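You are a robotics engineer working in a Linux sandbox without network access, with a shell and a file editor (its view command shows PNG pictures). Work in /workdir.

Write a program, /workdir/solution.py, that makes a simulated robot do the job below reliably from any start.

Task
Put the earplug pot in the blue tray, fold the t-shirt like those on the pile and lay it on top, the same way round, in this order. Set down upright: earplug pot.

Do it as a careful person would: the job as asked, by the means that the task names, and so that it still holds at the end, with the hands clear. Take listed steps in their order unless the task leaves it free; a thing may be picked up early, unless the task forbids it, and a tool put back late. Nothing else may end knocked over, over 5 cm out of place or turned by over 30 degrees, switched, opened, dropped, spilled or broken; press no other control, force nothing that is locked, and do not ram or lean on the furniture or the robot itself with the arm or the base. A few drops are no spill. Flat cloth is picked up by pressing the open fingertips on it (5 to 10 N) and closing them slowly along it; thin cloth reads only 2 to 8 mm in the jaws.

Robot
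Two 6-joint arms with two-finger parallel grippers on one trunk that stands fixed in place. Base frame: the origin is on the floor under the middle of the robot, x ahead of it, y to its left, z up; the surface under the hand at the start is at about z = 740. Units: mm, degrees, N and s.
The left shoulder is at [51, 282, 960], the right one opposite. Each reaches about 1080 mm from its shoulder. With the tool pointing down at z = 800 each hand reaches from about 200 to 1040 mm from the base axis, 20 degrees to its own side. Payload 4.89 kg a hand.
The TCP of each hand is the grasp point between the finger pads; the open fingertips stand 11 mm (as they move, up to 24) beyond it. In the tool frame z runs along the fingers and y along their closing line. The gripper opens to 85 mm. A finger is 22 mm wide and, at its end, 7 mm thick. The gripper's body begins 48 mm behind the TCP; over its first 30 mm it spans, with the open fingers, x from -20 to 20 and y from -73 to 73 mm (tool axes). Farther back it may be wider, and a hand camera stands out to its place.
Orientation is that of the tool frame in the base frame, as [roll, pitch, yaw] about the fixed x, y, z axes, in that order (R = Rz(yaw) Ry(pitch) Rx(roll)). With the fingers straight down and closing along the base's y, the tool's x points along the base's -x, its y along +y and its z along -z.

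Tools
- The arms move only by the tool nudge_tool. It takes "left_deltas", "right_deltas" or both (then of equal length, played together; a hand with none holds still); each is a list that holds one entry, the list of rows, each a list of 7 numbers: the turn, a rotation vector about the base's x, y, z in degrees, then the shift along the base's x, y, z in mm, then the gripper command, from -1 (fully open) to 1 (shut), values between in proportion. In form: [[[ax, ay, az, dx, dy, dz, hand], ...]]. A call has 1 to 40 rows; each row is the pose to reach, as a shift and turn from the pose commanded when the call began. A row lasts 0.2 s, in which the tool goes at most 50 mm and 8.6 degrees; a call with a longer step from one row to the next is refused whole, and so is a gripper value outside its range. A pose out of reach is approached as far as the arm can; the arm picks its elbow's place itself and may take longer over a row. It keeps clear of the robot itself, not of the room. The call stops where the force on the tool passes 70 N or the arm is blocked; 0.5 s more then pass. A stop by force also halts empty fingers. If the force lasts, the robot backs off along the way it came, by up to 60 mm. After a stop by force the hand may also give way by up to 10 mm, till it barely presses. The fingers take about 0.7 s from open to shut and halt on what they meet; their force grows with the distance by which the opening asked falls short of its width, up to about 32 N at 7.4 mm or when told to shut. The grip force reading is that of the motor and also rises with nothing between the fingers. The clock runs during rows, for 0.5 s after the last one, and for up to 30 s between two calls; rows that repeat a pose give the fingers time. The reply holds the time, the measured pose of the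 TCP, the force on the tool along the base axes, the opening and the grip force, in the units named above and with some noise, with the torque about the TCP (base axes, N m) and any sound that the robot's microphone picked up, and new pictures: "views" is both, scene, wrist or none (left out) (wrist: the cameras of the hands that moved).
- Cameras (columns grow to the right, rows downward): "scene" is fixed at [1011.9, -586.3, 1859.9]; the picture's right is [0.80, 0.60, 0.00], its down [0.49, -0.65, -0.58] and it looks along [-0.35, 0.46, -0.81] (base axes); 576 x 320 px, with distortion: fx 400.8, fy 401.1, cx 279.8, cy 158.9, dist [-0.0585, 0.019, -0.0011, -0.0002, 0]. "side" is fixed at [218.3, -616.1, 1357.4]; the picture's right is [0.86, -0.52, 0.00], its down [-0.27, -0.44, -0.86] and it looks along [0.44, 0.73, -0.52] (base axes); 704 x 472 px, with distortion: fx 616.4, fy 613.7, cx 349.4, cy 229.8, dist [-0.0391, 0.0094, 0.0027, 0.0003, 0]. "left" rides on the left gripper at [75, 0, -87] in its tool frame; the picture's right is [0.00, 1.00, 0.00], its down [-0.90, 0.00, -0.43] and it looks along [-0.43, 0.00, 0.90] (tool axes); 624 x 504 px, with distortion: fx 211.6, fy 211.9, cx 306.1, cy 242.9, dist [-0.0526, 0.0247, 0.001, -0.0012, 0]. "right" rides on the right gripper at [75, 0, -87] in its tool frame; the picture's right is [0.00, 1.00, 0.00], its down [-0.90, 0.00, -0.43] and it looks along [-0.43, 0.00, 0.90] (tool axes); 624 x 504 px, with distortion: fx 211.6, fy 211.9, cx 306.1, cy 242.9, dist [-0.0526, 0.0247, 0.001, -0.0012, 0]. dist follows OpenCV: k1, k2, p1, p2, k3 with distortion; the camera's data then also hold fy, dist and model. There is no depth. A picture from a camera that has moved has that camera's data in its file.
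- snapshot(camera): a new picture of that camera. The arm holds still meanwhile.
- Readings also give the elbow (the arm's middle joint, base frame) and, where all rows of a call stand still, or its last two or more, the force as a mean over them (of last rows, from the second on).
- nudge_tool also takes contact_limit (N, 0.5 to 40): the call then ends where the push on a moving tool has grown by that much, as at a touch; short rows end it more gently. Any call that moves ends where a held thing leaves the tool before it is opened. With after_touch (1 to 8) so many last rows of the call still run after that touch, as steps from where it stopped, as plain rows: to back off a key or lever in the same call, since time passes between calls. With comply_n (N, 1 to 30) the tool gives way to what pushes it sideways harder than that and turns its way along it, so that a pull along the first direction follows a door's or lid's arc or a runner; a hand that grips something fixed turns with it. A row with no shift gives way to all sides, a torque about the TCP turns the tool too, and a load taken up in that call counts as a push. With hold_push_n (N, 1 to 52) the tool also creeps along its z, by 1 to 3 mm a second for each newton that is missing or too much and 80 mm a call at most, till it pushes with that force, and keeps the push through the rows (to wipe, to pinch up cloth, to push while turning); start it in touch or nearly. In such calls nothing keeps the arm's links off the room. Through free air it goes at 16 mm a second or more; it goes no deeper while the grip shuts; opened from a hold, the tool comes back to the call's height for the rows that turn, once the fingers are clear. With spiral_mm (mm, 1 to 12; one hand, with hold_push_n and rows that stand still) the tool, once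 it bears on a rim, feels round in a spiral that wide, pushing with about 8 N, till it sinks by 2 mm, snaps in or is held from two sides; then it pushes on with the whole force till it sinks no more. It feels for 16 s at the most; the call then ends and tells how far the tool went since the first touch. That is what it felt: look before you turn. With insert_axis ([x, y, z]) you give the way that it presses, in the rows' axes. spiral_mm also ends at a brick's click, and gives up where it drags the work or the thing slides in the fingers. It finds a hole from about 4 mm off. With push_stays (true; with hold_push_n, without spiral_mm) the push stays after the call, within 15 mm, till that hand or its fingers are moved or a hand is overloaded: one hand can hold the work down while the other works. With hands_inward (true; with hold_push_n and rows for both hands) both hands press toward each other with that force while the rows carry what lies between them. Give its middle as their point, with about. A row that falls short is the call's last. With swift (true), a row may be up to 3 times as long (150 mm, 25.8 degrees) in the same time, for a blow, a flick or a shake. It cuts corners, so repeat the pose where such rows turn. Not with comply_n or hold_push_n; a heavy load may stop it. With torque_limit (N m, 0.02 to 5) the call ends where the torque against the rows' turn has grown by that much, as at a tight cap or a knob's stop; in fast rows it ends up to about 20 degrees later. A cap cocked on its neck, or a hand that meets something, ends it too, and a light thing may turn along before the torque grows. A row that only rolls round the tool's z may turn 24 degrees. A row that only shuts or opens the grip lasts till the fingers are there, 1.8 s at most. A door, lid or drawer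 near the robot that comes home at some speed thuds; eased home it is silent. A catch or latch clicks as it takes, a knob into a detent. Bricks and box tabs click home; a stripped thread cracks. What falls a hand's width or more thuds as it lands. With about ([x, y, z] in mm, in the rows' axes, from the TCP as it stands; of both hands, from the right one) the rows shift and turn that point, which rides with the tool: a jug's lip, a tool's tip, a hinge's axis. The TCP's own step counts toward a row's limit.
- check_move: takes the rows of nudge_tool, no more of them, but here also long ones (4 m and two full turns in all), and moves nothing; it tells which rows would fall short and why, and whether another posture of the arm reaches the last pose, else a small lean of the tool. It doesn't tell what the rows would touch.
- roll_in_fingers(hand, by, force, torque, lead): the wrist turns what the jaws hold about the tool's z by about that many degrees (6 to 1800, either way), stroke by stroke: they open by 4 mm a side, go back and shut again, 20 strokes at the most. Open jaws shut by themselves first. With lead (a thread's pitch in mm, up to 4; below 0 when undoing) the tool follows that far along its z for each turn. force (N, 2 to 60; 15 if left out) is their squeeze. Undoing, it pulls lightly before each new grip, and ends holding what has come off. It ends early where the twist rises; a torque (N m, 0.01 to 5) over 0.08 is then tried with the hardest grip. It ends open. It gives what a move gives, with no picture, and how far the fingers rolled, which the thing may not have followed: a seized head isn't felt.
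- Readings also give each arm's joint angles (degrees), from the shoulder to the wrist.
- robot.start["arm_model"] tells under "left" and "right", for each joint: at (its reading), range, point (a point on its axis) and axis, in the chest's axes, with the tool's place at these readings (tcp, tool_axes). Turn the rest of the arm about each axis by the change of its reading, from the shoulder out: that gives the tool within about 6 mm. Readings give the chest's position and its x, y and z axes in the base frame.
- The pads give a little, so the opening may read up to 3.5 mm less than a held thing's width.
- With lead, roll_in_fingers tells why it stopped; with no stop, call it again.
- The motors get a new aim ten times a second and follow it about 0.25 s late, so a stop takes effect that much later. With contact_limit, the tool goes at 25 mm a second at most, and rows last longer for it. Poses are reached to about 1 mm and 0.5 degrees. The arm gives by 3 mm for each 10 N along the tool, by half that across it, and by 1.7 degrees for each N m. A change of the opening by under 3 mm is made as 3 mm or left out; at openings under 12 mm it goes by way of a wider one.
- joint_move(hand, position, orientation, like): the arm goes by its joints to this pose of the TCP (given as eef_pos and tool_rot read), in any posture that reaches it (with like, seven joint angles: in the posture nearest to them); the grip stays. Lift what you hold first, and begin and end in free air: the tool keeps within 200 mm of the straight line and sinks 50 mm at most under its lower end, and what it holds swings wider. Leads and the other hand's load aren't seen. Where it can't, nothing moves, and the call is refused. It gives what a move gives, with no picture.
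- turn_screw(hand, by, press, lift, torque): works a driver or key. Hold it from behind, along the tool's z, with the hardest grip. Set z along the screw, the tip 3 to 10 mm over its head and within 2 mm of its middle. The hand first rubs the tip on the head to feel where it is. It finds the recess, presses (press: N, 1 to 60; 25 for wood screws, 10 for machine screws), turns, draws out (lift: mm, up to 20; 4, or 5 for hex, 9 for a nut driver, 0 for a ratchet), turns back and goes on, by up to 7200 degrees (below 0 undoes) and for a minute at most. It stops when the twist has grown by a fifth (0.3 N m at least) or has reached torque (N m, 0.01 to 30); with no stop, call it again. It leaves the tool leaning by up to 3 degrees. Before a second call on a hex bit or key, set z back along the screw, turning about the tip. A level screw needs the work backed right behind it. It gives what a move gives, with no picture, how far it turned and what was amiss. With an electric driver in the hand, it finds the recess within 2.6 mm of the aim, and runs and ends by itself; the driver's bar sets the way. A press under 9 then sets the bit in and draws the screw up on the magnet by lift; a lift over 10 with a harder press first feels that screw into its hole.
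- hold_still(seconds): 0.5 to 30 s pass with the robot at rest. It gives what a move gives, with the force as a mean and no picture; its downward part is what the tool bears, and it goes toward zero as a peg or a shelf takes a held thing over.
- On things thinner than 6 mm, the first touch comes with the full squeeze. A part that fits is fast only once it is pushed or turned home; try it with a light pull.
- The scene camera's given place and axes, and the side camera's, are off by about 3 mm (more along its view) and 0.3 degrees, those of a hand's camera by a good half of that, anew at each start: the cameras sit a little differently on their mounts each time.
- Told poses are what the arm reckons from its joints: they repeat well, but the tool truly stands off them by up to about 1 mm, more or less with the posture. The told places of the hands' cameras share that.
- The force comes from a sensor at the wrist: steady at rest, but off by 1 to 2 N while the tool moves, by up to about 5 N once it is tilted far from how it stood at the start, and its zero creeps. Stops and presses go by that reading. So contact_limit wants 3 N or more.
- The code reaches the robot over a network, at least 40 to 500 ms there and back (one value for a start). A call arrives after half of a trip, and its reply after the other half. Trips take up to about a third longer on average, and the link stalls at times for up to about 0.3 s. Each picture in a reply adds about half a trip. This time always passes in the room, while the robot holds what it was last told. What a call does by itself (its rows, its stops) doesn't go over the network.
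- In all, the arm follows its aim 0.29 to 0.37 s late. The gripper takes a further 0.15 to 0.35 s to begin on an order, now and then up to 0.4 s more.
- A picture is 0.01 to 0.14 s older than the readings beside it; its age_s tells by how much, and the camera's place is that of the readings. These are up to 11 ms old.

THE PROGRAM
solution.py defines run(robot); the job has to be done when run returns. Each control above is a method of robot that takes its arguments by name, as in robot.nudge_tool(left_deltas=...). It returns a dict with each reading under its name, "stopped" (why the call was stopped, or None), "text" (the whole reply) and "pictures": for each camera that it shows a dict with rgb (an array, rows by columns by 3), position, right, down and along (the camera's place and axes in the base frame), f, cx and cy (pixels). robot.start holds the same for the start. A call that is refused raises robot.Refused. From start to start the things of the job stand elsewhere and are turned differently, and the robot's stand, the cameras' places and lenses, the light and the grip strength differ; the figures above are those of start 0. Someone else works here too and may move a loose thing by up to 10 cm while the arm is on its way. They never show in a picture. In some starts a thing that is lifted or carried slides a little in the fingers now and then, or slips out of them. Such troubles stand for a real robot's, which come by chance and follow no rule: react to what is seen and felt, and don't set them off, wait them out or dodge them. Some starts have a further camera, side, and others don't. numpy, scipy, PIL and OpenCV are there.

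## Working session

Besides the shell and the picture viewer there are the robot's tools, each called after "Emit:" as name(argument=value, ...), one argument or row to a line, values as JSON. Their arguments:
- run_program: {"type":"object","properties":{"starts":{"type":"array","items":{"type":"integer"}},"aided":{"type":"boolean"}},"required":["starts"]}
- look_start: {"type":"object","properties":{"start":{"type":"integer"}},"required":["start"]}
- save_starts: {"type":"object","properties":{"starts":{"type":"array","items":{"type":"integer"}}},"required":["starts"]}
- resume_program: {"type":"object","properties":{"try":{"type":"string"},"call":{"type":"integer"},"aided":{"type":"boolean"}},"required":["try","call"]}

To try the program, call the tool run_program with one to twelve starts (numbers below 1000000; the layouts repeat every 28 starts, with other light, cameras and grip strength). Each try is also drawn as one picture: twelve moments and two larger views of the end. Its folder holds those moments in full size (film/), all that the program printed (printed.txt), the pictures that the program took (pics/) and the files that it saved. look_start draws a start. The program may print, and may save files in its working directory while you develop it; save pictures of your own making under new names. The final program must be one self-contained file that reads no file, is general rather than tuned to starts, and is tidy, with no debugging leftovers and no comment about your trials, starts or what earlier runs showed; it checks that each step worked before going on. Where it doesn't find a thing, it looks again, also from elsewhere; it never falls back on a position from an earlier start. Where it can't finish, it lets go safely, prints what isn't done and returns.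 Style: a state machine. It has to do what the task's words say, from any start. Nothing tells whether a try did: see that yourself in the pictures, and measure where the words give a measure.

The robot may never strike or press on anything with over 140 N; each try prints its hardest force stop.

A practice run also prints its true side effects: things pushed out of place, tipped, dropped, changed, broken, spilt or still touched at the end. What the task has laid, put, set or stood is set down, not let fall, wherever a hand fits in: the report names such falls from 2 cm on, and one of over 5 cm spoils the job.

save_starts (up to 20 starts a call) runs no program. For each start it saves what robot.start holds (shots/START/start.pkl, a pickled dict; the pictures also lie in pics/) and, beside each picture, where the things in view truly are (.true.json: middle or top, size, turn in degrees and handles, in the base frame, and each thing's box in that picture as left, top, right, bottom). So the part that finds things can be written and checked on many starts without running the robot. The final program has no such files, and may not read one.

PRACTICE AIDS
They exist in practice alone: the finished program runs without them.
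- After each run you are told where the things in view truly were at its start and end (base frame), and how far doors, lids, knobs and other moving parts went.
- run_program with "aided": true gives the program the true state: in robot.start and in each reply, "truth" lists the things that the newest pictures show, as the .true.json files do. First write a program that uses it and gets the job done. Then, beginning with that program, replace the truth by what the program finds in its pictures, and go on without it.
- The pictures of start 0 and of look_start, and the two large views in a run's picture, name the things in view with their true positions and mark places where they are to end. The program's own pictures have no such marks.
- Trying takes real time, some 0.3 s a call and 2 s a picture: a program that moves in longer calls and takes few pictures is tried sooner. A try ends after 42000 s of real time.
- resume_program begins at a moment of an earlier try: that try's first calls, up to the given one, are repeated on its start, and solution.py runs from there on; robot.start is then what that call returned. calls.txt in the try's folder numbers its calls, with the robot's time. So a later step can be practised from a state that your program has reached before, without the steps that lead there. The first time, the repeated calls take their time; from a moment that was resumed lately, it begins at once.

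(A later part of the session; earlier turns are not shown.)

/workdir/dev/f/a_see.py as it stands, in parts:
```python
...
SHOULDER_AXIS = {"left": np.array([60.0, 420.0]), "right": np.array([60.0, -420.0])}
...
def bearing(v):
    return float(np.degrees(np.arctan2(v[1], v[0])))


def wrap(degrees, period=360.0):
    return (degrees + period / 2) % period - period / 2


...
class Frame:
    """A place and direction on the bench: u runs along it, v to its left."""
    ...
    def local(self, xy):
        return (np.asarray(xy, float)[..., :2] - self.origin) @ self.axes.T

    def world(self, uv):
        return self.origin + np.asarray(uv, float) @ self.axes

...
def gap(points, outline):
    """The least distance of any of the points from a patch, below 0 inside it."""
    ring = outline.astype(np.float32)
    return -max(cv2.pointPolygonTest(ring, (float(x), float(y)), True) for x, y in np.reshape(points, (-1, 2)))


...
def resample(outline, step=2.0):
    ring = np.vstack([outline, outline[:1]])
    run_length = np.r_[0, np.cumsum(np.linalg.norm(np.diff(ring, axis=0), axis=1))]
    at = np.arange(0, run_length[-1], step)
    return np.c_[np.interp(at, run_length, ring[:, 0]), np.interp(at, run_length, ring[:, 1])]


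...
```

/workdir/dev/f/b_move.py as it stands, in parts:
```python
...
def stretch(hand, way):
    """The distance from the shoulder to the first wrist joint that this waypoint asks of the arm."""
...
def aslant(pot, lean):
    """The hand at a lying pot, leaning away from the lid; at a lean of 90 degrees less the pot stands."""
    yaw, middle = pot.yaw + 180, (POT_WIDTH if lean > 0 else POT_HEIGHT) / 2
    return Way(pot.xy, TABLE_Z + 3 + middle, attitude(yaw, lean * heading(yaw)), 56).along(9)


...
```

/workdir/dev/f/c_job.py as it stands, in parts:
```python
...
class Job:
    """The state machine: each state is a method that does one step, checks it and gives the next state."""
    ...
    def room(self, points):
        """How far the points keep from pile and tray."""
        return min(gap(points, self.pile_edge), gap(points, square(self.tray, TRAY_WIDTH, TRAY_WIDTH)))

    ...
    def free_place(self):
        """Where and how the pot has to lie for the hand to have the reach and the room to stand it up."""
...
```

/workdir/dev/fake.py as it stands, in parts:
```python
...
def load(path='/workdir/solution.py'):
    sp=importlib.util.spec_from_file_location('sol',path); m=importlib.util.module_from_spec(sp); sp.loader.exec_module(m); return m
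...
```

```bash
cd /workdir/dev; sed -n 140,503p f/a_see.py; sed -n 290,320p f/c_job.py
```

```text
    frame = Frame(centroid(outline), yaw + wrap(cv2.minAreaRect(outline.astype(np.float32))[2] - yaw, 90))
    for _ in range(2):
        u, v = frame.local(outline).T
        flank = np.abs(u - (u.max() + u.min()) / 2) < 0.36 * np.ptp(u)
        left, right = (fit_line(u[flank & side], v[flank & side]) for side in (v > 0, v < 0))
        slope, offset = (left + right) / 2
        end = np.abs(v) < 0.4 * (left[1] - right[1])
        back, front = np.percentile(u[end & (u < 0)], 25), np.percentile(u[end & (u > 0)], 75)
        frame = frame.moved(((back + front) / 2, offset), np.degrees(np.arctan(slope)))
    return frame, float(front - back), float(left[1] - right[1])


def raggedness(outline, frame, width):
    """How far the front edge of a square patch strays from a straight line."""
    u, v = frame.local(outline).T
    edge = (u > 0) & (np.abs(v) < 0.42 * width)
    return float(np.std(u[edge] - np.polyval(np.polyfit(v[edge], u[edge], 1), v[edge])))


def collar_offset(outline, frame):
    """How far left of the middle the collar's two points lie on a folded shirt's front edge; 0 if they are hidden."""
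    uv = frame.local(outline)
    zones = (uv[np.abs(uv[:, 1] - at) < half] for at, half in ((57, 28), (-57, 28), (0, 15)))
    left, right, neck = (zone[zone[:, 0].argmax()] for zone in zones)
    return float(left[1] + right[1]) / 2 if min(left[0], right[0]) > neck[0] + 5 else 0.0


def over_bench(xy):
    return 200 < xy[0] < 1200 and abs(xy[1]) < 900


# Cameras and colours

def lens(pic):
    matrix = np.array([[pic["f"], 0, pic["cx"]], [0, pic.get("fy", pic["f"]), pic["cy"]], [0, 0, 1.0]])
    return matrix, np.array(pic.get("dist", np.zeros(5)), float)


def camera_axes(pic):
    return np.array([pic["right"], pic["down"], pic["along"]], float)


def on_level(pic, pixels, z):
    """Where the pixels' rays meet the level z."""
    flat = cv2.undistortPoints(np.asarray(pixels, np.float64).reshape(-1, 1, 2), *lens(pic))[:, 0]
    rays, eye = np.c_[flat, np.ones(len(flat))] @ camera_axes(pic), np.asarray(pic["position"], float)
    return eye[:2] + rays[:, :2] * ((z - eye[2]) / np.minimum(rays[:, 2], -0.05))[:, None]


def to_pixels(pic, points):
    seen = (np.asarray(points, float).reshape(-1, 3) - pic["position"]) @ camera_axes(pic).T
    seen[:, 2] = np.maximum(seen[:, 2], 1.0)
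    return cv2.projectPoints(seen, np.zeros(3), np.zeros(3), *lens(pic))[0][:, 0]


def sample(pic, image, xy, z):
    """What an image, laid over the picture, shows at places of the level z."""
    at = to_pixels(pic, np.c_[xy, np.full(len(xy), z)]).astype(np.float32).reshape(1, -1, 2)
    return cv2.remap(image.astype(np.float32), at, None, cv2.INTER_LINEAR)[0]


def smoothed(pic):
    return cv2.GaussianBlur(pic["rgb"].astype(np.float32), (0, 0), 0.7)


def morph(mask, operation, size):
    return cv2.morphologyEx(mask.astype(np.uint8), operation, np.ones((size, size), np.uint8))


def patches(mask, least):
    contours = cv2.findContours(mask.astype(np.uint8), cv2.RETR_EXTERNAL, cv2.CHAIN_APPROX_NONE)[0]
    return [c[:, 0].astype(float) for c in contours if cv2.contourArea(c) >= least]


def colours(pic):
    """Masks of a picture's pixels by hue, which shade hardly changes; body and lid are the pot's."""
    red, green, blue = cv2.split(smoothed(pic) + 1)
    greenish = (green > 1.15 * red + 5) & (green > blue + 2)
    bench_hue = np.median((green / blue)[greenish]) if greenish.any() else 1.25
    tray = (blue > 1.12 * green + 3) & (blue > 1.3 * red + 3)
    walled = np.zeros(tray.shape, np.uint8)
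    for contour in patches(tray, 100):
        cv2.fillConvexPoly(walled, cv2.convexHull(contour.astype(np.int32)), 1)
    walled = (morph(walled, cv2.MORPH_ERODE, 5) > 0) & ~tray
    body = (green > 1.35 * red + 4) & ((green > 1.28 * bench_hue * blue + 2) | walled)
    body |= (green > 1.85 * bench_hue * blue + 2) & (red < 1.6 * green) & (green < 110)
    dark = (green < 55) & ~body & ~tray
    warmest = np.where(green < 115, 1.7, 1.25)
    lid = (red > 0.87 * green) & (red < warmest * green) & (blue > 0.68 * green) & (blue < 1.12 * green) & ~dark
    return dict(bench=greenish & ~body, body=body, tray=tray, dark=dark, lid=lid, cloth=red > 1.3 * green + 15)


# Seeing the tray and the pot

def fit_tray(pic, around):
    """The tray's frame, from a square fitted to what shows as tray and as bench; None if none fits."""
    xy, shape = level_grid(Frame(around, 0), 200, 200, 2.5)
    masks = colours(pic)
    blue, bench = ([sample(pic, masks[name], xy, TABLE_Z + z) > 0.5 for z in (TRAY_HEIGHT, 3.0)]
                   for name in ("tray", "bench"))
    votes = (np.float32(blue[0] & blue[1]) - (bench[0] | bench[1])).reshape(shape)
    cells, cells_shape = level_grid(Frame((0, 0), 0), 90, 90, 2.5)
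    best = (-np.inf, None, None)
    for yaw in np.arange(-45, 45, 5.0):
        off = np.abs(Frame((0, 0), yaw).local(cells)).max(1).reshape(cells_shape) - TRAY_WIDTH / 2
        inside = (off <= 0).astype(np.float32)
        score = cv2.filter2D(votes, -1, inside - ((off > 0) & (off < 10)), borderType=cv2.BORDER_CONSTANT)
        if score.max() > best[0]:
            best = score.max(), Frame(xy[score.argmax()], yaw), inside.sum()
    return best[1] if best[0] > 0.5 * best[2] else None


def find_tray(pics):
    """The tray's frame, from the nearest camera that shows a blue patch of its size; None if none does."""
    seen = []
    for pic in pics:
        for contour in patches(colours(pic)["tray"], 100):
            plan = on_level(pic, cv2.convexHull(contour.astype(np.float32))[:, 0], TABLE_Z + TRAY_HEIGHT / 2)
            if 0.4 < area(plan) / TRAY_WIDTH ** 2 < 2.6 and over_bench(centroid(plan)):
                seen.append((pic, centroid(plan)))
    seen.sort(key=lambda sight: distance(sight[0]["position"], np.r_[sight[1], TABLE_Z]))
    return next(filter(None, (fit_tray(*sight) for sight in seen)), None)


class Pot:
    """The place of the pot's middle, its tilt from upright, and the bearing from its foot to its lid."""

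    def __init__(self, xy, tilt=0.0, yaw=0.0):
        self.xy, self.tilt, self.yaw = np.array(xy, float), tilt, yaw

    @property
    def stands(self):
        return self.tilt == 0

    def silhouettes(self, pic):
        """The pixel outlines of body and lid, the farther one first."""
        axes = Rotation.from_euler("yz", [self.tilt, self.yaw], degrees=True).as_matrix().T
        middle = np.r_[self.xy, TABLE_Z + heading(self.tilt) @ [POT_HEIGHT, POT_WIDTH] / 2]
        ring = POT_WIDTH / 2 * heading(np.arange(0, 360, 30)).T @ axes[:2]
        levels = np.array([0, POT_HEIGHT - LID_HEIGHT, POT_HEIGHT]) - POT_HEIGHT / 2
        pixels = to_pixels(pic, middle + levels[:, None, None] * axes[2] + ring).astype(np.float32)
        parts = [("body", cv2.convexHull(pixels[:24])[:, 0]), ("lid", cv2.convexHull(pixels[12:])[:, 0])]
        return parts if (pic["position"] - middle) @ axes[2] > levels[1] else parts[::-1]

    def match(self, pic, masks):
        """How many pixels speak for this pose less those against it, and the share of body and lid that shows.

        The lid mirrors what is over it, so its dark pixels hardly count against it.
        A leaning pose needs something to lean on, so it has to fit clearly better than the others.
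        """
        parts = self.silhouettes(pic)
        corners = np.vstack([outline for _, outline in parts])
        low, high = np.floor(corners.min(0)).astype(int) - 3, np.ceil(corners.max(0)).astype(int) + 4
        if low.min() < 0 or (high > pic["rgb"].shape[1::-1]).any():
            return -np.inf, 0.0
        window = np.s_[low[1]:high[1], low[0]:high[0]]
        drawn = np.zeros((high - low)[::-1], np.uint8)
        for name, outline in parts:
            cv2.fillConvexPoly(drawn, np.round((outline - low) * 8).astype(np.int32), 1 + (name == "lid"), shift=3)
        hits = [masks[name][window][drawn == k] for k, name in ((1, "body"), (2, "lid"))]
        dark = [masks["dark"][window][drawn == k].sum() for k in (1, 2)]
        spilt = masks["lid"][window][(drawn == 0) & (morph(drawn, cv2.MORPH_DILATE, 7) > 0)]
        score = (sum(2 * h.sum() - h.size for h in hits) + sum(dark) - spilt.sum()) * (1 - 0.2 * (self.tilt == LEANING))
        return float(score), min(h.sum() / (h.size + 3 - 0.9 * d) for h, d in zip(hits, (0, dark[1])))

    def fitted(self, pic, masks):
        """The best match near this pose, and the pose that has it."""
        pot, best = self, self.match(pic, masks)
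        for step in (8, 8, 4, 4, 2, 1):
            moves = [Pot(pot.xy + step * heading(a), pot.tilt, pot.yaw) for a in range(0, 360, 60)]
            if not pot.stands:
                moves += [Pot(pot.xy, pot.tilt, pot.yaw + 2 * step * sign) for sign in (1, -1)]
            for move in moves:
                match = move.match(pic, masks)
                if match > best:
                    pot, best = move, match
        return best, pot


def find_pot(pics):
    """The pot as the picture that shows it best has it; None if it isn't seen."""
    found = []
    for pic in pics:
        masks = colours(pic)
        from_lid = cv2.distanceTransform(np.uint8(~masks["lid"]), cv2.DIST_C, 3)
        for contour in sorted(patches(masks["body"], 8), key=area)[-6:]:
            xy = on_level(pic, centroid(contour), TABLE_Z + POT_WIDTH / 2)[0]
            lid_gap = from_lid[tuple(contour[:, ::-1].astype(int).T)].min()
            if over_bench(xy) and lid_gap < 4 + 0.5 * np.sqrt(area(contour)):
                tipped = [max((Pot(xy + 5 * heading(a), tilt, a) for a in range(0, 360, 20)),
                              key=lambda guess: guess.match(pic, masks)[::-1]) for tilt in (LEANING, LYING)]
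                (score, shown), pot = max((p.fitted(pic, masks) for p in (Pot(xy), *tipped)), key=lambda fit: fit[0])
                if score > 20 and shown > 0.3:
                    found.append((score, pot))
    return max(found, key=lambda fit: fit[0])[1] if found else None


# Seeing the cloth

def cloth_contours(pic):
    """Pixel contours of the reddish patches that are largely of the cloth's full colour, or too bright to tell."""
    red, green, _ = cv2.split(smoothed(pic))
    excess = red - green
    ratio = excess / (red + green + 20)
    reddish = morph((ratio > 0.06) & (excess > 25), cv2.MORPH_OPEN, 5)
    labels = cv2.connectedComponents(reddish)[1]
    full = (reddish > 0) & ((ratio > 0.2) | (red > 244))
    core = (np.bincount(labels.ravel(), full.ravel()) > 0.4 * np.bincount(labels.ravel()))[labels]
    if core.sum() < 200:
        return []
    zoom = dict(dsize=None, fx=2, fy=2, interpolation=cv2.INTER_LINEAR)
    near = cv2.resize(morph(core, cv2.MORPH_DILATE, 15), **zoom) > 0
    mask = (cv2.resize(excess, **zoom) > 0.25 * np.median(excess[core])) & near
    return [contour / 2 - 0.25 for contour in patches(morph(mask, cv2.MORPH_CLOSE, 3), 2000)]


def cloth_outlines(pic, z):
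    outlines = [resample(on_level(pic, contour, z)) for contour in cloth_contours(pic)]
    return [o for o in outlines if len(o) > 50 and area(o) > 5000 and over_bench(centroid(o))]


def nearest_outline(pic, z, xy):
    outlines = [o for o in cloth_outlines(pic, z) if area(o) > 15e3]
    return min(outlines, key=lambda o: distance(centroid(o), xy), default=None)


def find_piles(pics):
    """Pairs of a smaller patch of cloth, by its rough place, and an open shirt's outline beside it, likeliest first."""
    spreads = [o for pic in pics for o in cloth_outlines(pic, TABLE_Z + 3) if PILE_AREA < area(o) < 3 * PILE_AREA]
    piles = [o for pic in pics for o in cloth_outlines(pic, TABLE_Z + 45) if 15e3 < area(o) < PILE_AREA]
    pairs = []
    for pile in sorted(piles, key=lambda o: -min(area(o), 50e3) * fill(o) ** 2):
        beside = [spread for spread in spreads if gap(centroid(pile), spread) > 60]
        if beside:
            pairs.append((centroid(pile), max(beside, key=area)))
    return pairs


def edge_offset(pic, frame):
    """How far left of the frame's axis an edge of lying cloth runs past its origin; None if none shows there."""
    seen = [frame.local(on_level(pic, contour, TABLE_Z + 5)) for contour in cloth_contours(pic)]
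    near = [v for uv in seen for u, v in uv if abs(u) < 35 and abs(v) < 45]
    return float(np.median(near)) if len(near) > 15 else None


def cut_off(pic, outline, z):
    """How much of a patch's outline runs along the fingers or the picture's border."""
    hidden = morph(colours(pic)["dark"], cv2.MORPH_OPEN, 13)
    hidden[[0, -1]] = hidden[:, [0, -1]] = 1
    return float(np.mean(sample(pic, morph(hidden, cv2.MORPH_DILATE, 7), outline, z) > 0.5))


def shifted(before, after):
    """The share of the cloth that lies elsewhere in a fixed camera's later picture."""
    was, now = colours(before), colours(after)
    bared, covered = (was["cloth"] & now["bench"]).sum(), (was["bench"] & now["cloth"]).sum()
    return min(bared, covered) / (was["cloth"].sum() + 1)


def bench_edge(pic, hem):
    """How near to the robot the bench reaches in front of the hem's frame."""
    bench, edges = colours(pic)["bench"], []
    for across in range(-240, 241, 60):
        line = hem.world((-6, across)) - np.outer(np.arange(0, 200, 4.0), [1, 0])
        off = np.convolve(sample(pic, bench, line, TABLE_Z) < 0.5, np.ones(3), "valid") == 3
        edges.append(line[off.argmax() if off.any() else -1, 0])
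    return float(np.median(edges))


class FlatShirt:
    """The spread shirt in its own frame, whose origin is the middle of the hem."""

    def __init__(self, outline):
        middle, tree = centroid(outline), cKDTree(outline)

        def asymmetry(yaw):
            mirror = Frame(middle, yaw)
            return tree.query(mirror.world(mirror.local(outline[::6]) * [1, -1]))[0].mean()

        frame = Frame(middle, min(np.arange(0, 180, 3.0), key=asymmetry))
        uv = frame.local(outline)
        if uv[np.abs(uv[:, 1]).argmax(), 0] < 0:
            frame = frame.moved((0, 0), 180)
        for _ in range(2):
            u, v = frame.local(outline).T
            share = (u - u.min()) / np.ptp(u)
            body = (share > 0.08) & (share < 0.45)
            left, right = (fit_line(u[body & side], v[body & side]) for side in (v > 0, v < 0))
            slope, offset = (left + right) / 2
            hem = np.median(u[(share < 0.06) & (np.abs(v) < 0.8 * left[1])])
            frame = frame.moved((hem, offset + slope * hem), np.degrees(np.arctan(slope)))
        self.frame, self.shape = frame, frame.local(outline)
        self.asymmetry = asymmetry(frame.yaw)
        self.half_width = float(left[1] - right[1]) / 2
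        self.length = float(self.shape[:, 0].max())

    def cuff(self, side):
        """The upper and the lower corner of a sleeve's opening."""
        sleeve = self.shape[side * self.shape[:, 1] > self.half_width + 12]
        return sleeve[(sleeve @ [0.2, side]).argmax()], sleeve[(sleeve @ [-1.0, 0.15 * side]).argmax()]

    def follow(self, outline, keep):
        """Moves the frame so that the kept part of the shape lies on the outline."""
        part, tree = self.shape[keep][::2], cKDTree(outline)
        for scale in (30, 30, 20, 20, 10, 10, 6, 6, 4, 4, 4, 3, 3, 3):
            points = self.frame.world(part)
            miss, index = tree.query(points)
            along = np.roll(outline, -3, 0)[index] - np.roll(outline, 3, 0)[index]
            normal = along[:, ::-1] * [1, -1] / (np.linalg.norm(along, axis=1, keepdims=True) + 1e-9)
            arm = points - self.frame.origin
            rows = np.c_[normal, arm[:, 0] * normal[:, 1] - arm[:, 1] * normal[:, 0]]
            weight = 1 / (1 + (miss / scale) ** 2)
            error = np.sum((outline[index] - points) * normal, 1)
            step = np.linalg.lstsq(rows * weight[:, None], error * weight, rcond=None)[0]
            self.frame = Frame(self.frame.origin + step[:2], self.frame.yaw + np.degrees(step[2]))


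def print_on(pic, frame, z):
    """Places of the level z round the frame, and how plainly each shows white print on cloth."""
    xy, shape = level_grid(frame, 81, 81, 3)
    rgb = sample(pic, pic["rgb"], xy, z).reshape(*shape, 3)
    pale = rgb[..., 1] / (rgb[..., 0] + 1)
    other = morph((pale > 1.1) | (rgb[..., 0] < 70), cv2.MORPH_DILATE, 7) > 0
    white = np.where(other, 0, np.maximum(pale - np.median(pale) - 0.08, 0))
    return xy, cv2.GaussianBlur(white, (0, 0), 1.2).ravel()


def print_frame(pic, frame, z):
    """The frame at the print's middle that runs across its lines, nearest to the given one; None without print."""
    xy, white = print_on(pic, frame, z)
    if white.sum() < 10:
        return None
    lines = np.linalg.eigh(np.cov(xy.T, aweights=white))[1][:, 1]
    return Frame(np.average(xy, 0, white), frame.yaw + wrap(bearing(lines) + 90 - frame.yaw, 180))


def print_level(pics, frame):
    """The height at which two pictures show the print at the same place; None if there is none."""
    levels = np.arange(TABLE_Z + 6, TABLE_Z + 160, 2.0)
    pairs = ([print_on(pic, frame, z)[1] for pic in pics] for z in levels)
    likeness = [a @ b / (np.linalg.norm(a) * np.linalg.norm(b) + 1e-9) for a, b in pairs]
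    return float(levels[np.argmax(likeness)]) if max(likeness) > 0.8 else None


def neckline(pic, frame, z):
    """How plainly a collar's dark arc shows at the front of a folded shirt."""
    xy, shape = level_grid(frame, 140, 100, 2)
    red = np.log(sample(pic, pic["rgb"][..., 0], xy, z) + 10).reshape(shape)
    dark = cv2.GaussianBlur(red, (0, 0), 3) - cv2.GaussianBlur(red, (0, 0), 1.2)
    u, v, radius, angle = np.meshgrid(np.arange(90, 135, 4), np.arange(-20, 21, 4), np.arange(44, 72, 4),
                                      np.radians(np.arange(-66, 67, 6)), indexing="ij")
    cells = np.array([140 + u - radius * np.cos(angle), 100 + v + radius * np.sin(angle)]) / 2
    return float(np.percentile(dark[tuple(cells.round().astype(int))], 25, axis=3).max())


def collar_first(pic, frame, z):
    """A folded shirt's frame, turned by quarters so that it points to the collar; None if it isn't face up."""
    printed = print_frame(pic, frame, z)
    if printed is None:
        return None
    turn = 90 * round(wrap(printed.yaw - frame.yaw) / 90)
    return max((frame.moved((0, 0), turn + half) for half in (0, 180)), key=lambda f: neckline(pic, f, z))



    def see_pack(self):
        """Measures the folded shirt on the bench; its frame points to the ragged end, that of the collar."""
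        self.see_cloth(self.pack.origin - [20, 0], 400, TABLE_Z + 9)
        frame, length, width = box_of(self.outline, self.pack.yaw)
        ragged = [raggedness(self.outline, frame.moved((0, 0), 90 * k), min(length, width)) for k in range(4)]
        quarters = np.argmax(np.add(ragged, (1.5, 0, 0, 0))) if length < 300 else 0
        self.pack, *self.pack_size = box_of(self.outline, frame.yaw + 90 * quarters)

    # Folding

    def within_reach_of_both(self):
        """Where to pull the shirt to, by its right side, so that the hands reach its left side and its hem."""
        shirt = self.shirt
        flank = shirt.shape[shirt.shape[:, 1] < -shirt.half_width + 8][::6] + [0, 22]

        def placed(pull, turn):
            return shirt.frame.moved((20, -shirt.half_width - pull), turn).moved((-20, shirt.half_width))

        def cost(choice):
            (pull, turn), frame = choice, placed(*choice)
            corner = stretch("right", Way(frame.world((20, shirt.half_width - 9)), TABLE_Z, attitude()))
            hem = stretch("left", Way(frame.world((9, 82)), TABLE_Z, attitude()))
            room = min(self.room(frame.world(flank)), frame.world((0, shirt.half_width))[0] - self.bench_from + 20)
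            return pull + 6 * turn + 8 * max(0, corner - 770) + 3 * max(0, 195 - hem) + 10 * max(0, 30 - room)

        choices = [(pull, turn) for pull in range(0, 181, 10) for turn in range(0, 15, 2) if 5.9 * turn < pull + 0.1]
        return placed(*min(choices, key=cost))

    def side_grips(self):
        """Where the hands take what still lies open of this side, in the shirt's frame, with the way out of it."""
```

```bash
cd /workdir/dev; cat sim2.py | head -120; cat fake.py | head -30; ls /workdir/shots | head -100 | tr '\n' ' '; cat /workdir/shots/1/pics/*scene.true.json | head -c 2500
```

```text
"""Dry run of sim.py on a randomly changed layout, following the joints along every row."""
import sys,re,numpy as np
src=open('sim.py').read()
seed=int(sys.argv[2])
src=src.replace("h=np.array([(0,181)","""rng=np.random.default_rng(seed)
if seed:
    while True:
        sh=m.Frame((rng.uniform(320,505),rng.uniform(150,370)),rng.uniform(-5,5)); pl=m.Frame((rng.uniform(475,650),rng.uniform(-380,-105)),rng.uniform(-15,8))
        tr=np.array([rng.uniform(690,925),rng.uniform(-380,-95)]); po=np.array([rng.uniform(630,935),rng.uniform(-245,60)])
        hh=np.array([(0,181),(290,181),(279,217),(375,277),(450,150),(475,85),(494,60),(484,30)],float); S=sh.world(np.vstack([hh,hh[::-1]*[1,-1]])); PL=m.square(pl,244,215); TR=m.square(m.Frame(tr,0),125,125)
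        if m.gap(m.resample(PL),S)>45 and m.gap(m.resample(TR),S)>45 and m.gap(m.resample(TR),PL)>15 and min(m.gap(po,S),m.gap(po,PL),m.gap(po,TR))>40 and pl.origin[0]-122>sh.origin[0]-60 and pl.origin[0]<sh.origin[0]+190: break
    T['small t-shirt']['own_corners']=[[*sh.world((0,-181)),742],[*sh.world((0,181)),742]]
    T['folded t-shirt'].update(centre=[*pl.origin,792],yaw=pl.yaw-90); T['tray']['top']=[*tr,744]; T['earplug pot']['centre']=[*po,766]
    print(seed,'hem',sh.origin.round(),round(sh.yaw),'pile',pl.origin.round(),round(pl.yaw),end=' ')
h=np.array([(0,181)""")
src=src.replace("J=m.Job","""rob.start=dict(rob.start,pictures=pics(rob))
class Arm:
    def __init__(s,h):
        a=rob.start['arm_model'][h]; k=[0,1,3,4,5,6]; s.h=h
        s.q0=np.array(a['at'])[k]; s.q=s.q0.copy(); s.rg=np.array(a['range'])[k]; s.p=np.array(a['point'])[k]+[0,0,960]; s.ax=np.array(a['axis'])[k]; s.ax/=np.linalg.norm(s.ax,axis=1)[:,None]
        s.t=np.array(a['tcp'])+[0,0,960]; s.R=np.array(a['tool_axes']).T
    def fk(s,q):
        M,t,Jp,Ja=np.eye(3),np.zeros(3),[],[]
        for p,a,d in zip(s.p,s.ax,np.radians(q-s.q0)):
            Jp.append(M@p+t); Ja.append(M@a); r=cv2.Rodrigues(a*d)[0]; t=t+M@(p-r@p); M=M@r
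        return M@s.t+t,M@s.R,np.array(Jp),np.array(Ja)
    def go(s,pos,rot):
        q=s.q.copy()
        for _ in range(25):
            p,r,Jp,Ja=s.fk(q); e=np.r_[pos-p,200*cv2.Rodrigues(rot@r.T)[0][:,0]]
            if np.abs(e).max()<.2: break
            Jm=np.c_[np.cross(Ja,p-Jp),200*Ja].T; q=q+np.degrees(np.linalg.solve(Jm.T@Jm+25*np.eye(6),Jm.T@e))
        s.q=q; mg=np.minimum(q-s.rg[:,0],s.rg[:,1]-q); mg[4]=min(mg[4],abs(q[4])-15); mg[2]=min(q[2]-12,164-q[2])
        return np.abs(e).max(),mg
AR={h:Arm(h) for h in m.HANDS}; BAD={}
_n=rob.nudge_tool
def tracked(**k):
    f=sys._getframe(); names=[]
    while f:
        if isinstance(f.f_locals.get('self'),m.Job) and f.f_code.co_name!='new': names.append(f.f_code.co_name)
        f=f.f_back
    for h in m.HANDS:
        for r in k.get(h+'_deltas',[[]])[0]:
            e,mg=AR[h].go(np.add(rob.st[h+'_eef_pos'],r[3:6]),(R.from_rotvec(r[:3],degrees=True)*R.from_euler('xyz',rob.st[h+'_tool_rot'],degrees=True)).as_matrix())
            if e>1 or mg.min()<4: BAD[('/'.join(names[::-1]),h[0],int(mg.argmin())+1)]=(round(e),round(AR[h].q[mg.argmin()]))
    return _n(**k)
rob.nudge_tool=tracked
J=m.Job""")
src=src.replace("print('calls',rob.n,'time',round(rob.st['time']),'cpu',round(time.process_time()-t0,1))","print('   BAD',BAD) if BAD else None")
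exec(src)
"""Kinematic stand-in for the robot, to catch coding errors and row limits before a slow try."""
import sys,importlib.util,numpy as np,pickle
from scipy.spatial.transform import Rotation as R
class Fake:
    class Refused(Exception): pass
    def __init__(s,i,pics=None):
        s.start=pickle.load(open(f'/workdir/shots/{i}/start.pkl','rb')); s.st=dict(s.start); s.pics=pics; s.n=0; s.has=dict(left=0,right=0)
    def reply(s): 
        d=dict(s.st); d['text']=''; d['stopped']=None
        if s.pics: d['pictures']=s.pics(s)
        return d
    def nudge_tool(s,views=None,**k):
        n=None; s.n+=1
        for h in ('left','right'):
            if h+'_deltas' not in k: continue
            rows=np.array(k[h+'_deltas'][0]); assert 1<=len(rows)<=40 and rows.shape[1]==7; assert n in (None,len(rows)); n=len(rows)
            f=3 if k.get('swift') else 1
            prev=np.zeros(7)
            for r in rows:
                assert np.linalg.norm(r[3:6]-prev[3:6])<=50*f,('step',r,prev)
                assert np.degrees((R.from_rotvec(r[:3],degrees=True)*R.from_rotvec(prev[:3],degrees=True).inv()).magnitude())<=8.6*f,'turn'
                prev=r
            s.has[h]=1 if 'hold_push_n' in k and r[6]>.95 else 0 if rows[:,6].min()<.9 else s.has[h]
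            s.st[h+'_eef_pos']=list(np.round(np.array(s.st[h+'_eef_pos'])+r[3:6],1))
            s.st[h+'_tool_rot']=list((R.from_rotvec(r[:3],degrees=True)*R.from_euler('xyz',s.st[h+'_tool_rot'],degrees=True)).as_euler('xyz',degrees=True))
            s.st[h+'_grip_width']=round(max(3.5*s.has[h],(1-r[6])*42.5),1); s.st[h+'_grasp_force']=21 if r[6]>.95 else 0
        s.st['time']+=n*.2+.8
        return s.reply()
    def snapshot(s,camera): s.st['time']+=.3; return s.reply()
    def hold_still(s,seconds): s.st['time']+=seconds; return s.reply()
0 1 10 11 12 122 13 14 15 16 17 18 19 2 20 21 22 23 24 25 26 27 28 29 3 30 31 32 33 34 35 36 37 38 39 4 40 41 42 43 44 45 46 47 48 49 5 50 51 56 57 58 59 6 60 61 62 63 64 65 66 67 68 69 7 8 84 85 86 87 88 89 9 90 91 92 93 94 95 97 {"time_s": 0.0, "things": [{"name": "earplug pot", "centre": [820.0, -6.0, 766.0], "size": [34.0, 34.0, 52.0], "yaw": -150.0, "tilt": 0, "foot_top_z": [740.0, 792.0], "box": [350, 219, 365, 241]}, {"name": "tray", "top": [698.0, -205.0, 744.0], "size": [92.0, 92.0], "yaw": -90.0}, {"name": "small t-shirt", "centre": [680.0, 362.0, 742.0], "corners": [[801.0, 85.0, 742.0], [813.0, 633.0, 743.0], [424.0, 549.0, 742.0], [417.0, 185.0, 742.0]], "top_z": 747.0, "own_corners": [[417.0, 185.0, 742.0], [424.0, 549.0, 742.0], [813.0, 633.0, 743.0], [801.0, 85.0, 742.0]], "lies_open": 1.0, "neck": [904.0, 357.0, 742.0], "box": [291, 96, 453, 211]}, {"name": "blue tray", "centre": [698.0, -205.0, 757.0], "size": [108.0, 108.0, 35.0], "yaw": -90.0, "tilt": 0, "foot_top_z": [740.0, 775.0], "box": [239, 224, 301, 285]}, {"name": "folded t-shirt", "centre": [482.0, -114.0, 792.0], "size": [215.0, 244.0, 21.0], "yaw": -91.0, "tilt": 0, "foot_top_z": [781.0, 802.0], "box": [190, 150, 288, 223]}, {"name": "folded t-shirt",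 "centre": [487.0, -108.0, 771.0], "size": [215.0, 244.0, 21.0], "yaw": -90.0, "tilt": 0, "foot_top_z": [759.0, 783.0], "box": [193, 180, 290, 226]}, {"name": "folded t-shirt", "centre": [480.0, -117.0, 750.0], "size": [215.0, 244.0, 21.0], "yaw": -92.0, "tilt": 0, "foot_top_z": [738.0, 762.0], "box": [193, 182, 287, 231]}, {"name": "carton", "centre": [1000.0, -250.0, 810.0], "size": [300.0, 200.0, 140.0], "yaw": -94.0, "tilt": 0, "foot_top_z": [740.0, 880.0], "box": [309, 253, 475, 329]}]}
```

```bash
cd /workdir; sed -n '/#### tipped/,$p' runs/040_start23/log.txt | cut -c1-220 | head -90
```

```text
#### tipped
== seek_pot
found [724.9, -163.2] 40.0 274 [715.4, -132.1] 10.0
== aim_at_pot
  t=27.1 (70) aim_at_pot: l [675,520,1079] d[0,0,0] s638 F[0.3,0.1,0.5] w85.2 g0.1 | r [724,-160,822] d[0,1,0] s614 F[0.1,-0.1,-0.1] w50.8 g0.0  
  t=28.6 (74) aim_at_pot: r [721,-161,802] d[0,0,0] s607 F[0.6,-0.1,0.5] w50.8 g0.2  
pot None lean 0
== seek_pot
  t=32.7 (86) seek_pot/search: l [675,520,1079] d[0,0,0] s638 F[-0.2,0.4,0.6] w85.2 g0.1 | r [775,-200,1079] d[0,0,0] s743 F[0.3,-0.1,0.0] w85.2 g0.0  
found [722.6, -161.5] 40.0 276 [719.5, -128.1] 10.0
== aim_at_pot
  t=36.6 (96) aim_at_pot: l [675,520,1079] d[0,0,0] s638 F[0.0,0.5,0.4] w85.2 g0.0 | r [723,-159,822] d[1,0,0] s613 F[0.0,0.2,0.9] w52.4 g0.0  
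pot ([722.9, -161.8], 40.0, 276) lean 0
== grip_pot
  t=40.7 (104) grip_pot: r [722,-159,752] d[0,0,0] s602 F[0.2,0.4,0.5] w52.4 g0.0  
  t=42.4 (109) grip_pot: r [722,-159,752] d[0,0,0] s602 F[0.7,0.2,0.5] w32.8 g17.5  
      true earplug pot (723, -163, 775, 35)
== right_pot
  t=47.0 (122) right_pot: r [494,258,823] d[0,0,0] s706 F[0.4,0.1,-0.2] w32.4 g17.7  
      true earplug pot (496, 255, 846, 35)
== set_pot
  t=48.1 (126) set_pot: r [495,258,788] d[0,0,0] s700 F[0.6,-0.3,0.1] w32.4 g17.0  
      true earplug pot (497, 254, 810, 35)
  t=51.0 (173) set_pot: r [495,258,748] d[1,0,11] s695 F[-0.4,-0.6,2.2] w32.4 g17.7 FAIL stopped in row 11 (right hand): the force on the tool changed by as much as was asked; the
      true earplug pot (497, 255, 771, 35)
== leave_pot
  t=54.1 (199) leave_pot: r [494,258,823] d[0,0,0] s708 F[0.2,0.0,0.2] w46.8 g0.2  
      true earplug pot (510, 235, 759, 90)
== seek_pot
found [512.1, 236.9] 90.0 304 [714.0, -134.0] 10.0
== aim_at_pot
  t=56.4 (204) aim_at_pot: l [675,520,1079] d[0,0,0] s638 F[-0.2,0.3,0.3] w85.2 g0.0 | r [512,237,818] d[0,0,0] s697 F[0.1,-0.1,0.2] w52.8 g0.0  
pot ([511.5, 236.0], 90.0, 304) lean 0
== grip_pot
  t=58.7 (209) grip_pot: r [523,218,795] d[0,-1,0] s645 F[0.9,1.1,0.3] w55.6 g0.1  
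  t=61.7 (216) grip_pot: r [509,240,752] d[0,0,0] s647 F[1.1,0.9,0.1] w55.6 g0.0  
  t=63.4 (244) grip_pot: r [510,240,752] d[1,0,0] s647 F[0.6,0.7,0.1] w31.6 g17.9  
      true earplug pot (513, 235, 759, 90)
== right_pot
  t=67.0 (264) right_pot: r [499,249,810] d[0,-2,-1] s837 F[1.4,-3.0,0.1] w31.6 g17.7   right hand out of reach, approached as far as the arm can: row 14 (row 14: joint 3 at its end (1 is at the shoulder); short by 4.0 m
      true earplug pot (495, 255, 817, 7)
== set_pot
  t=68.0 (267) set_pot: r [498,249,809] d[0,-3,6] s836 F[1.2,-3.0,0.4] w31.6 g17.6   right hand out of reach, approached as far as the arm can: row 1 (row 1: joint 3 at its end (1 is at the shoulder); short by 9.0 mm and
  t=69.5 (270) set_pot: r [498,248,795] d[-1,-4,42] s835 F[1.1,-3.2,0.0] w31.6 g17.6 FAIL  right hand out of reach, approached as far as the arm can: row 4 (row 4: joint 3 at its end (1 is at the shoulder); short by 5.0 
      true earplug pot (494, 253, 801, 5)
== leave_pot
  t=72.8 (281) leave_pot: r [497,245,850] d[-1,-2,-20] s824 F[1.4,-3.2,-0.2] w45.6 g0.1 FAIL  right hand out of reach, approached as far as the arm can: row 9 (row 9: joint 3 at its end (1 is at the shoulder); short by 1
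      true earplug pot (469, 296, 759, 89)
== seek_pot
found [463.4, 291.0] 0.00 0.00 [728.4, -136.8] 10.0
== aim_at_pot
  t=74.3 (286) aim_at_pot: l [675,520,1079] d[0,0,0] s638 F[0.6,0.0,0.3] w85.2 g0.1 | r [497,244,850] d[33,-47,23] s719 F[1.1,-3.4,0.1] w45.6 g0.1 FAIL  right hand out of reach, approached as far as the arm can: row 2 (r
  t=75.7 (288) aim_at_pot: r [496,243,880] d[0,-2,-30] s826 F[1.1,-3.3,-0.3] w65.6 g0.1 FAIL  right hand out of reach, approached as far as the arm can: row 2 (row 2: joint 3 at its end (1 is at the shoulder); short by 3
joints
  t=80.1 (299) aim_at_pot: l [675,520,1079] d[0,0,0] s638 F[0.2,0.0,0.4] w85.2 g0.1 | r [463,291,826] d[0,0,-1] s719 F[0.2,-0.4,0.4] w65.6 g0.1  
pot ([468.7, 293.3], 90.0, 128) lean 0
== aim_at_pot
  t=83.0 (307) aim_at_pot: l [675,520,1079] d[0,0,0] s638 F[-0.1,0.3,0.4] w85.2 g0.1 | r [469,293,819] d[0,0,1] s722 F[0.5,-0.4,0.6] w51.6 g0.0  
pot ([467.4, 294.8], 90.0, 128) lean 0
== grip_pot
  t=87.1 (315) grip_pot: r [467,294,747] d[0,-1,-1] s714 F[0.1,-0.3,0.1] w51.6 g0.1  
  t=88.9 (331) grip_pot: r [467,295,748] d[0,1,0] s714 F[0.2,-0.5,-0.1] w31.2 g18.4  
      true earplug pot (467, 296, 759, 89)
== right_pot
  t=93.0 (344) right_pot: r [494,258,797] d[0,0,1] s701 F[-0.1,0.0,-0.2] w31.2 g17.7  
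      true earplug pot (494, 259, 808, 89)
== set_pot
  t=94.0 (345) set_pot: r [495,258,788] d[0,0,0] s700 F[0.0,0.0,0.0] w31.2 g18.2  
      true earplug pot (494, 259, 799, 89)
  t=96.8 (363) set_pot: r [494,258,747] d[0,0,10] s695 F[-0.3,0.2,1.8] w31.2 g17.7 FAIL stopped in row 11 (right hand): the force on the tool changed by as much as was asked; the
      true earplug pot (494, 259, 758, 89)
== leave_pot
  t=100.2 (380) leave_pot: r [494,257,821] d[0,-1,-1] s705 F[0.6,-0.3,-0.3] w46.4 g0.1  
== seek_pot
found [495.6, 258.4] 90.0 248 [714.0, -134.0] 10.0
== aim_at_pot
  t=102.4 (385) aim_at_pot: l [675,520,1079] d[0,0,0] s638 F[0.2,0.2,0.6] w85.2 g0.1 | r [496,258,819] d[0,0,1] s706 F[0.3,-0.4,0.3] w52.4 g0.0  
pot ([495.2, 259.3], 90.0, 248) lean 0
== grip_pot
  t=106.5 (390) grip_pot: r [495,260,748] d[0,1,0] s698 F[0.3,-0.5,0.4] w52.4 g0.1  
  t=108.3 (396) grip_pot: r [496,259,748] d[0,0,0] s698 F[0.1,-0.1,0.1] w31.2 g17.5  
== right_pot
  t=110.9 (406) right_pot: r [495,258,796] d[0,0,0] s701 F[-0.2,-0.2,0.0] w31.2 g18.2  
      true earplug pot (496, 257, 807, 89)
== set_pot
  t=111.8 (408) set_pot: r [495,258,788] d[0,0,0] s700 F[0.3,0.0,0.0] w31.2 g18.2  
      true earplug pot (495, 257, 799, 89)
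  t=114.7 (429) set_pot: r [494,257,747] d[0,0,10] s695 F[0.0,-0.5,2.0] w31.2 g17.7 FAIL stopped in row 11 (right hand): the force on the tool changed by as much as was asked; the
      true earplug pot (495, 256, 758, 89)
== leave_pot
```

```bash
cd /workdir/dev; cp /workdir/solution.py /tmp/cur_solution.py; cat > t_free.py <<'E'
import sys,json,glob,numpy as np,types
src=''.join(open(f'/workdir/dev/f/{f}').read() for f in ('a_see.py','b_move.py','c_job.py'))
m=types.ModuleType('m'); exec(src,m.__dict__)
def job(k):
    T={}
    for f in glob.glob(f'/workdir/shots/{k}/pics/*.true.json'):
        for t in json.load(open(f))['things']:
            if t['name']=='folded t-shirt' and t['centre'][2]<785: continue
            T.setdefault(t['name'],t)
    c=np.array(T['small t-shirt']['own_corners'])[:,:2]
    sh=m.Frame((c[0]+c[1])/2,m.bearing(c[1]-c[0])-90)
    hh=np.array([(0,181),(290,181),(279,217),(375,277),(450,150),(475,85),(494,60),(484,30)],float)
    j=m.Job.__new__(m.Job); j.spread=m.resample(sh.world(np.vstack([hh,hh[::-1]*[1,-1]])))
    p=T['folded t-shirt']; j.pile=m.Frame(p['centre'],p['yaw']+90); j.pile_size=[244,215]
    j.tray=m.Frame(T['blue tray']['centre'],T['blue tray']['yaw'])
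    return j,sh,T
if __name__=='__main__':
  for k in range(28):
    j,sh,T=job(k); p=j.free_place()
    hand=m.Frame(p.xy,p.yaw).world([(u,0) for u in (-220,-110,0,120)])
    print(k,'hem',sh.origin.round(),'pile',j.pile.origin.round(),'tray',j.tray.origin.round(),'| place',p.xy.round(),'loc',sh.local(p.xy).round(),'aside',round(m.wrap(p.yaw-m.bearing(m.SHOULDER_AXIS['right']-p.xy))),'far',[round(m.stretch('right',m.aslant(p,l))) for l in (30,-60)],'room',round(j.room(hand)),'gap',round(m.gap(p.xy,j.spread)), [n for n in T if n not in ('earplug pot','tray','small t-shirt','blue tray','folded t-shirt')])
E
python t_free.py; python - <<'E'
import pickle
s=pickle.load(open('/workdir/shots/0/start.pkl','rb')); print(s['arm_model']['right'])
E
```

```text
0 hem [328. 237.] pile [ 497. -256.] tray [ 749. -209.] | place [514. 133.] loc [ 179. -116.] aside 65 far [558, 748] room 157 gap -65 []
1 hem [420. 367.] pile [ 482. -114.] tray [ 698. -205.] | place [527. 202.] loc [ 110. -163.] aside 65 far [621, 809] room 97 gap -18 ['carton']
2 hem [378. 222.] pile [ 511. -250.] tray [ 772. -320.] | place [565. 102.] loc [ 187. -120.] aside 65 far [569, 758] room 126 gap -61 []
3 hem [426. 247.] pile [ 521. -281.] tray [ 863. -170.] | place [573. 116.] loc [ 152. -125.] aside 65 far [584, 773] room 160 gap -56 ['carton']
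4 hem [410. 296.] pile [ 547. -110.] tray [ 819. -235.] | place [516. 203.] loc [111. -87.] aside 65 far [615, 803] room 94 gap -94 []
5 hem [374. 192.] pile [ 520. -308.] tray [ 754. -304.] | place [560. 103.] loc [189. -82.] aside 65 far [566, 755] room 181 gap -99 []
6 hem [450. 214.] pile [ 528. -282.] tray [ 770. -310.] | place [596.  92.] loc [ 147. -121.] aside 65 far [584, 773] room 135 gap -60 []
7 hem [444. 138.] pile [ 578. -292.] tray [ 803. -370.] | place [590.  50.] loc [149. -84.] aside 65 far [551, 740] room 113 gap -97 []
{'at': [7.23, 3.78, 0.0, 96.66, 100.45, 90.0, 7.24], 'range': [[-170.0, 170.0], [-95.0, 112.0], [0.0, 0.0], [2.0, 164.0], [-66.0, 273.0], [-170.0, 170.0], [-175.0, 175.0]], 'point': [[60.0, -420.0, 0.0], [42.6, -283.1, 0.0], [42.6, -283.1, 0.0], [86.9, -409.5, 424.1], [469.4, -361.0, 353.0], [453.4, -235.0, 353.0], [552.6, -222.4, 253.0]], 'axis': [[0.0, 0.0, 1.0], [-0.1259, 0.992, 0.0], [0.0, 0.0, 0.0], [-0.1259, 0.992, 0.0], [0.1259, -0.992, 0.0], [-0.992, -0.1259, -0.0001], [0.0001, 0.0, -1.0]], 'slides': [False, False, False, False, False, False, False], 'tcp': [552.6, -222.4, 111.0], 'tool_axes': [[-1.0, 0.0002, -0.0001], [0.0002, 1.0, 0.0], [0.0001, 0.0, -1.0]]}Traceback (most recent call last):
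  File "/workdir/dev/t_free.py", line 19, in <module>
    j,sh,T=job(k); p=j.free_place()
           ~~~^^^
  File "/workdir/dev/t_free.py", line 15, in job
    j.tray=m.Frame(T['blue tray']['centre'],T['blue tray']['yaw'])
                   ~^^^^^^^^^^^^^
KeyError: 'blue tray'
```

```bash
cd /workdir/dev; python - <<'E'
import re
s=open('t_free.py').read()
s=s.replace("for f in glob.glob(f'/workdir/shots/{k}/pics/*.true.json'):","for f in sum((glob.glob(f'/workdir/shots/{q}/pics/*.true.json') for q in (k,k+28,k+56,k+84)),[]):")
s=s.replace("j.tray=m.Frame(T['blue tray']['centre'],T['blue tray']['yaw'])","t=T.get('blue tray') or T['tray']; j.tray=m.Frame(t.get('centre') or t['top'],t['yaw'])")
open('t_free.py','w').write(s)
E
python t_free.py
```

```text
0 hem [328. 237.] pile [ 497. -256.] tray [ 749. -209.] | place [514. 133.] loc [ 179. -116.] aside 65 far [558, 748] room 157 gap -65 ['carton']
1 hem [420. 367.] pile [ 482. -114.] tray [ 698. -205.] | place [527. 202.] loc [ 110. -163.] aside 65 far [621, 809] room 97 gap -18 ['carton']
2 hem [378. 222.] pile [ 511. -250.] tray [ 772. -320.] | place [565. 102.] loc [ 187. -120.] aside 65 far [569, 758] room 126 gap -61 []
3 hem [426. 247.] pile [ 521. -281.] tray [ 863. -170.] | place [573. 116.] loc [ 152. -125.] aside 65 far [584, 773] room 160 gap -56 ['carton']
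4 hem [410. 296.] pile [ 547. -110.] tray [ 819. -235.] | place [516. 203.] loc [111. -87.] aside 65 far [615, 803] room 94 gap -94 ['carton']
5 hem [374. 192.] pile [ 520. -308.] tray [ 754. -304.] | place [560. 103.] loc [189. -82.] aside 65 far [566, 755] room 181 gap -99 []
6 hem [450. 214.] pile [ 528. -282.] tray [ 770. -310.] | place [596.  92.] loc [ 147. -121.] aside 65 far [584, 773] room 135 gap -60 ['carton']
7 hem [444. 138.] pile [ 578. -292.] tray [ 803. -370.] | place [590.  50.] loc [149. -84.] aside 65 far [551, 740] room 113 gap -97 []
8 hem [499. 300.] pile [ 645. -171.] tray [ 910. -103.] | place [605. 140.] loc [ 106. -160.] aside 65 far [624, 812] room 79 gap -21 []
9 hem [336. 291.] pile [ 501. -198.] tray [ 771. -194.] | place [522. 156.] loc [ 194. -123.] aside 65 far [581, 770] room 138 gap -58 []
10 hem [426. 154.] pile [ 585. -369.] tray [ 916. -151.] | place [531.  50.] loc [  99. -111.] aside 50 far [477, 750] room 164 gap -70 []
11 hem [442. 272.] pile [ 558. -166.] tray [ 820. -202.] | place [549. 161.] loc [ 102. -115.] aside 65 far [602, 790] room 102 gap -66 []
12 hem [424. 280.] pile [ 574. -233.] tray [ 849. -263.] | place [570. 100.] loc [ 159. -167.] aside 65 far [572, 761] room 109 gap -14 ['carton']
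13 hem [429. 160.] pile [ 589. -362.] tray [ 824. -369.] | place [535.  41.] loc [ 106. -119.] aside 50 far [474, 747] room 166 gap -62 []
14 hem [320. 264.] pile [ 541. -269.] tray [ 792. -148.] | place [507. 149.] loc [ 184. -119.] aside 65 far [566, 756] room 170 gap -62 ['carton']
15 hem [480. 350.] pile [ 615. -150.] tray [ 850. -153.] | place [586. 186.] loc [ 109. -162.] aside 65 far [646, 833] room 112 gap -19 []
16 hem [528. 350.] pile [ 632. -161.] tray [ 900. -129.] | place [634. 180.] loc [ 113. -166.] aside 65 far [674, 860] room 108 gap -15 []
17 hem [439. 306.] pile [ 564. -107.] tray [ 888. -140.] | place [545. 195.] loc [ 103. -115.] aside 65 far [626, 814] room 79 gap -66 []
18 hem [493. 294.] pile [ 620. -241.] tray [ 850. -225.] | place [598. 108.] loc [ 124. -174.] aside 65 far [597, 785] room 118 gap -7 []
19 hem [524. 303.] pile [ 571. -151.] tray [ 816. -194.] | place [630. 165.] loc [ 115. -130.] aside 65 far [660, 847] room 79 gap -51 []
20 hem [446. 266.] pile [ 569. -213.] tray [ 829. -222.] | place [552. 119.] loc [  99. -153.] aside 65 far [572, 761] room 106 gap -28 []
21 hem [322. 214.] pile [ 481. -140.] tray [ 751. -331.] | place [469. 172.] loc [147. -41.] aside 65 far [563, 752] room 90 gap -140 ['carton', 'pen pot']
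22 hem [362. 226.] pile [ 543. -157.] tray [ 804. -275.] | place [549. 142.] loc [188. -81.] aside 65 far [588, 776] room 80 gap -100 ['carton']
23 hem [382. 396.] pile [470. -53.] tray [ 716. -133.] | place [488. 227.] loc [ 112. -165.] aside 65 far [618, 806] room 59 gap -16 ['carton']
24 hem [466. 358.] pile [619. -57.] tray [ 899. -123.] | place [573. 238.] loc [ 107. -120.] aside 65 far [677, 864] room 67 gap -61 []
25 hem [410. 317.] pile [568. -73.] tray [ 831. -125.] | place [517. 210.] loc [ 100. -113.] aside 65 far [621, 809] room 62 gap -68 []
26 hem [476. 190.] pile [ 568. -248.] tray [ 864. -351.] | place [583.  73.] loc [ 105. -119.] aside 65 far [561, 750] room 88 gap -62 []
27 hem [421. 223.] pile [ 519. -250.] tray [ 754. -245.] | place [565.  97.] loc [ 125. -145.] aside 65 far [565, 755] room 122 gap -36 []
```

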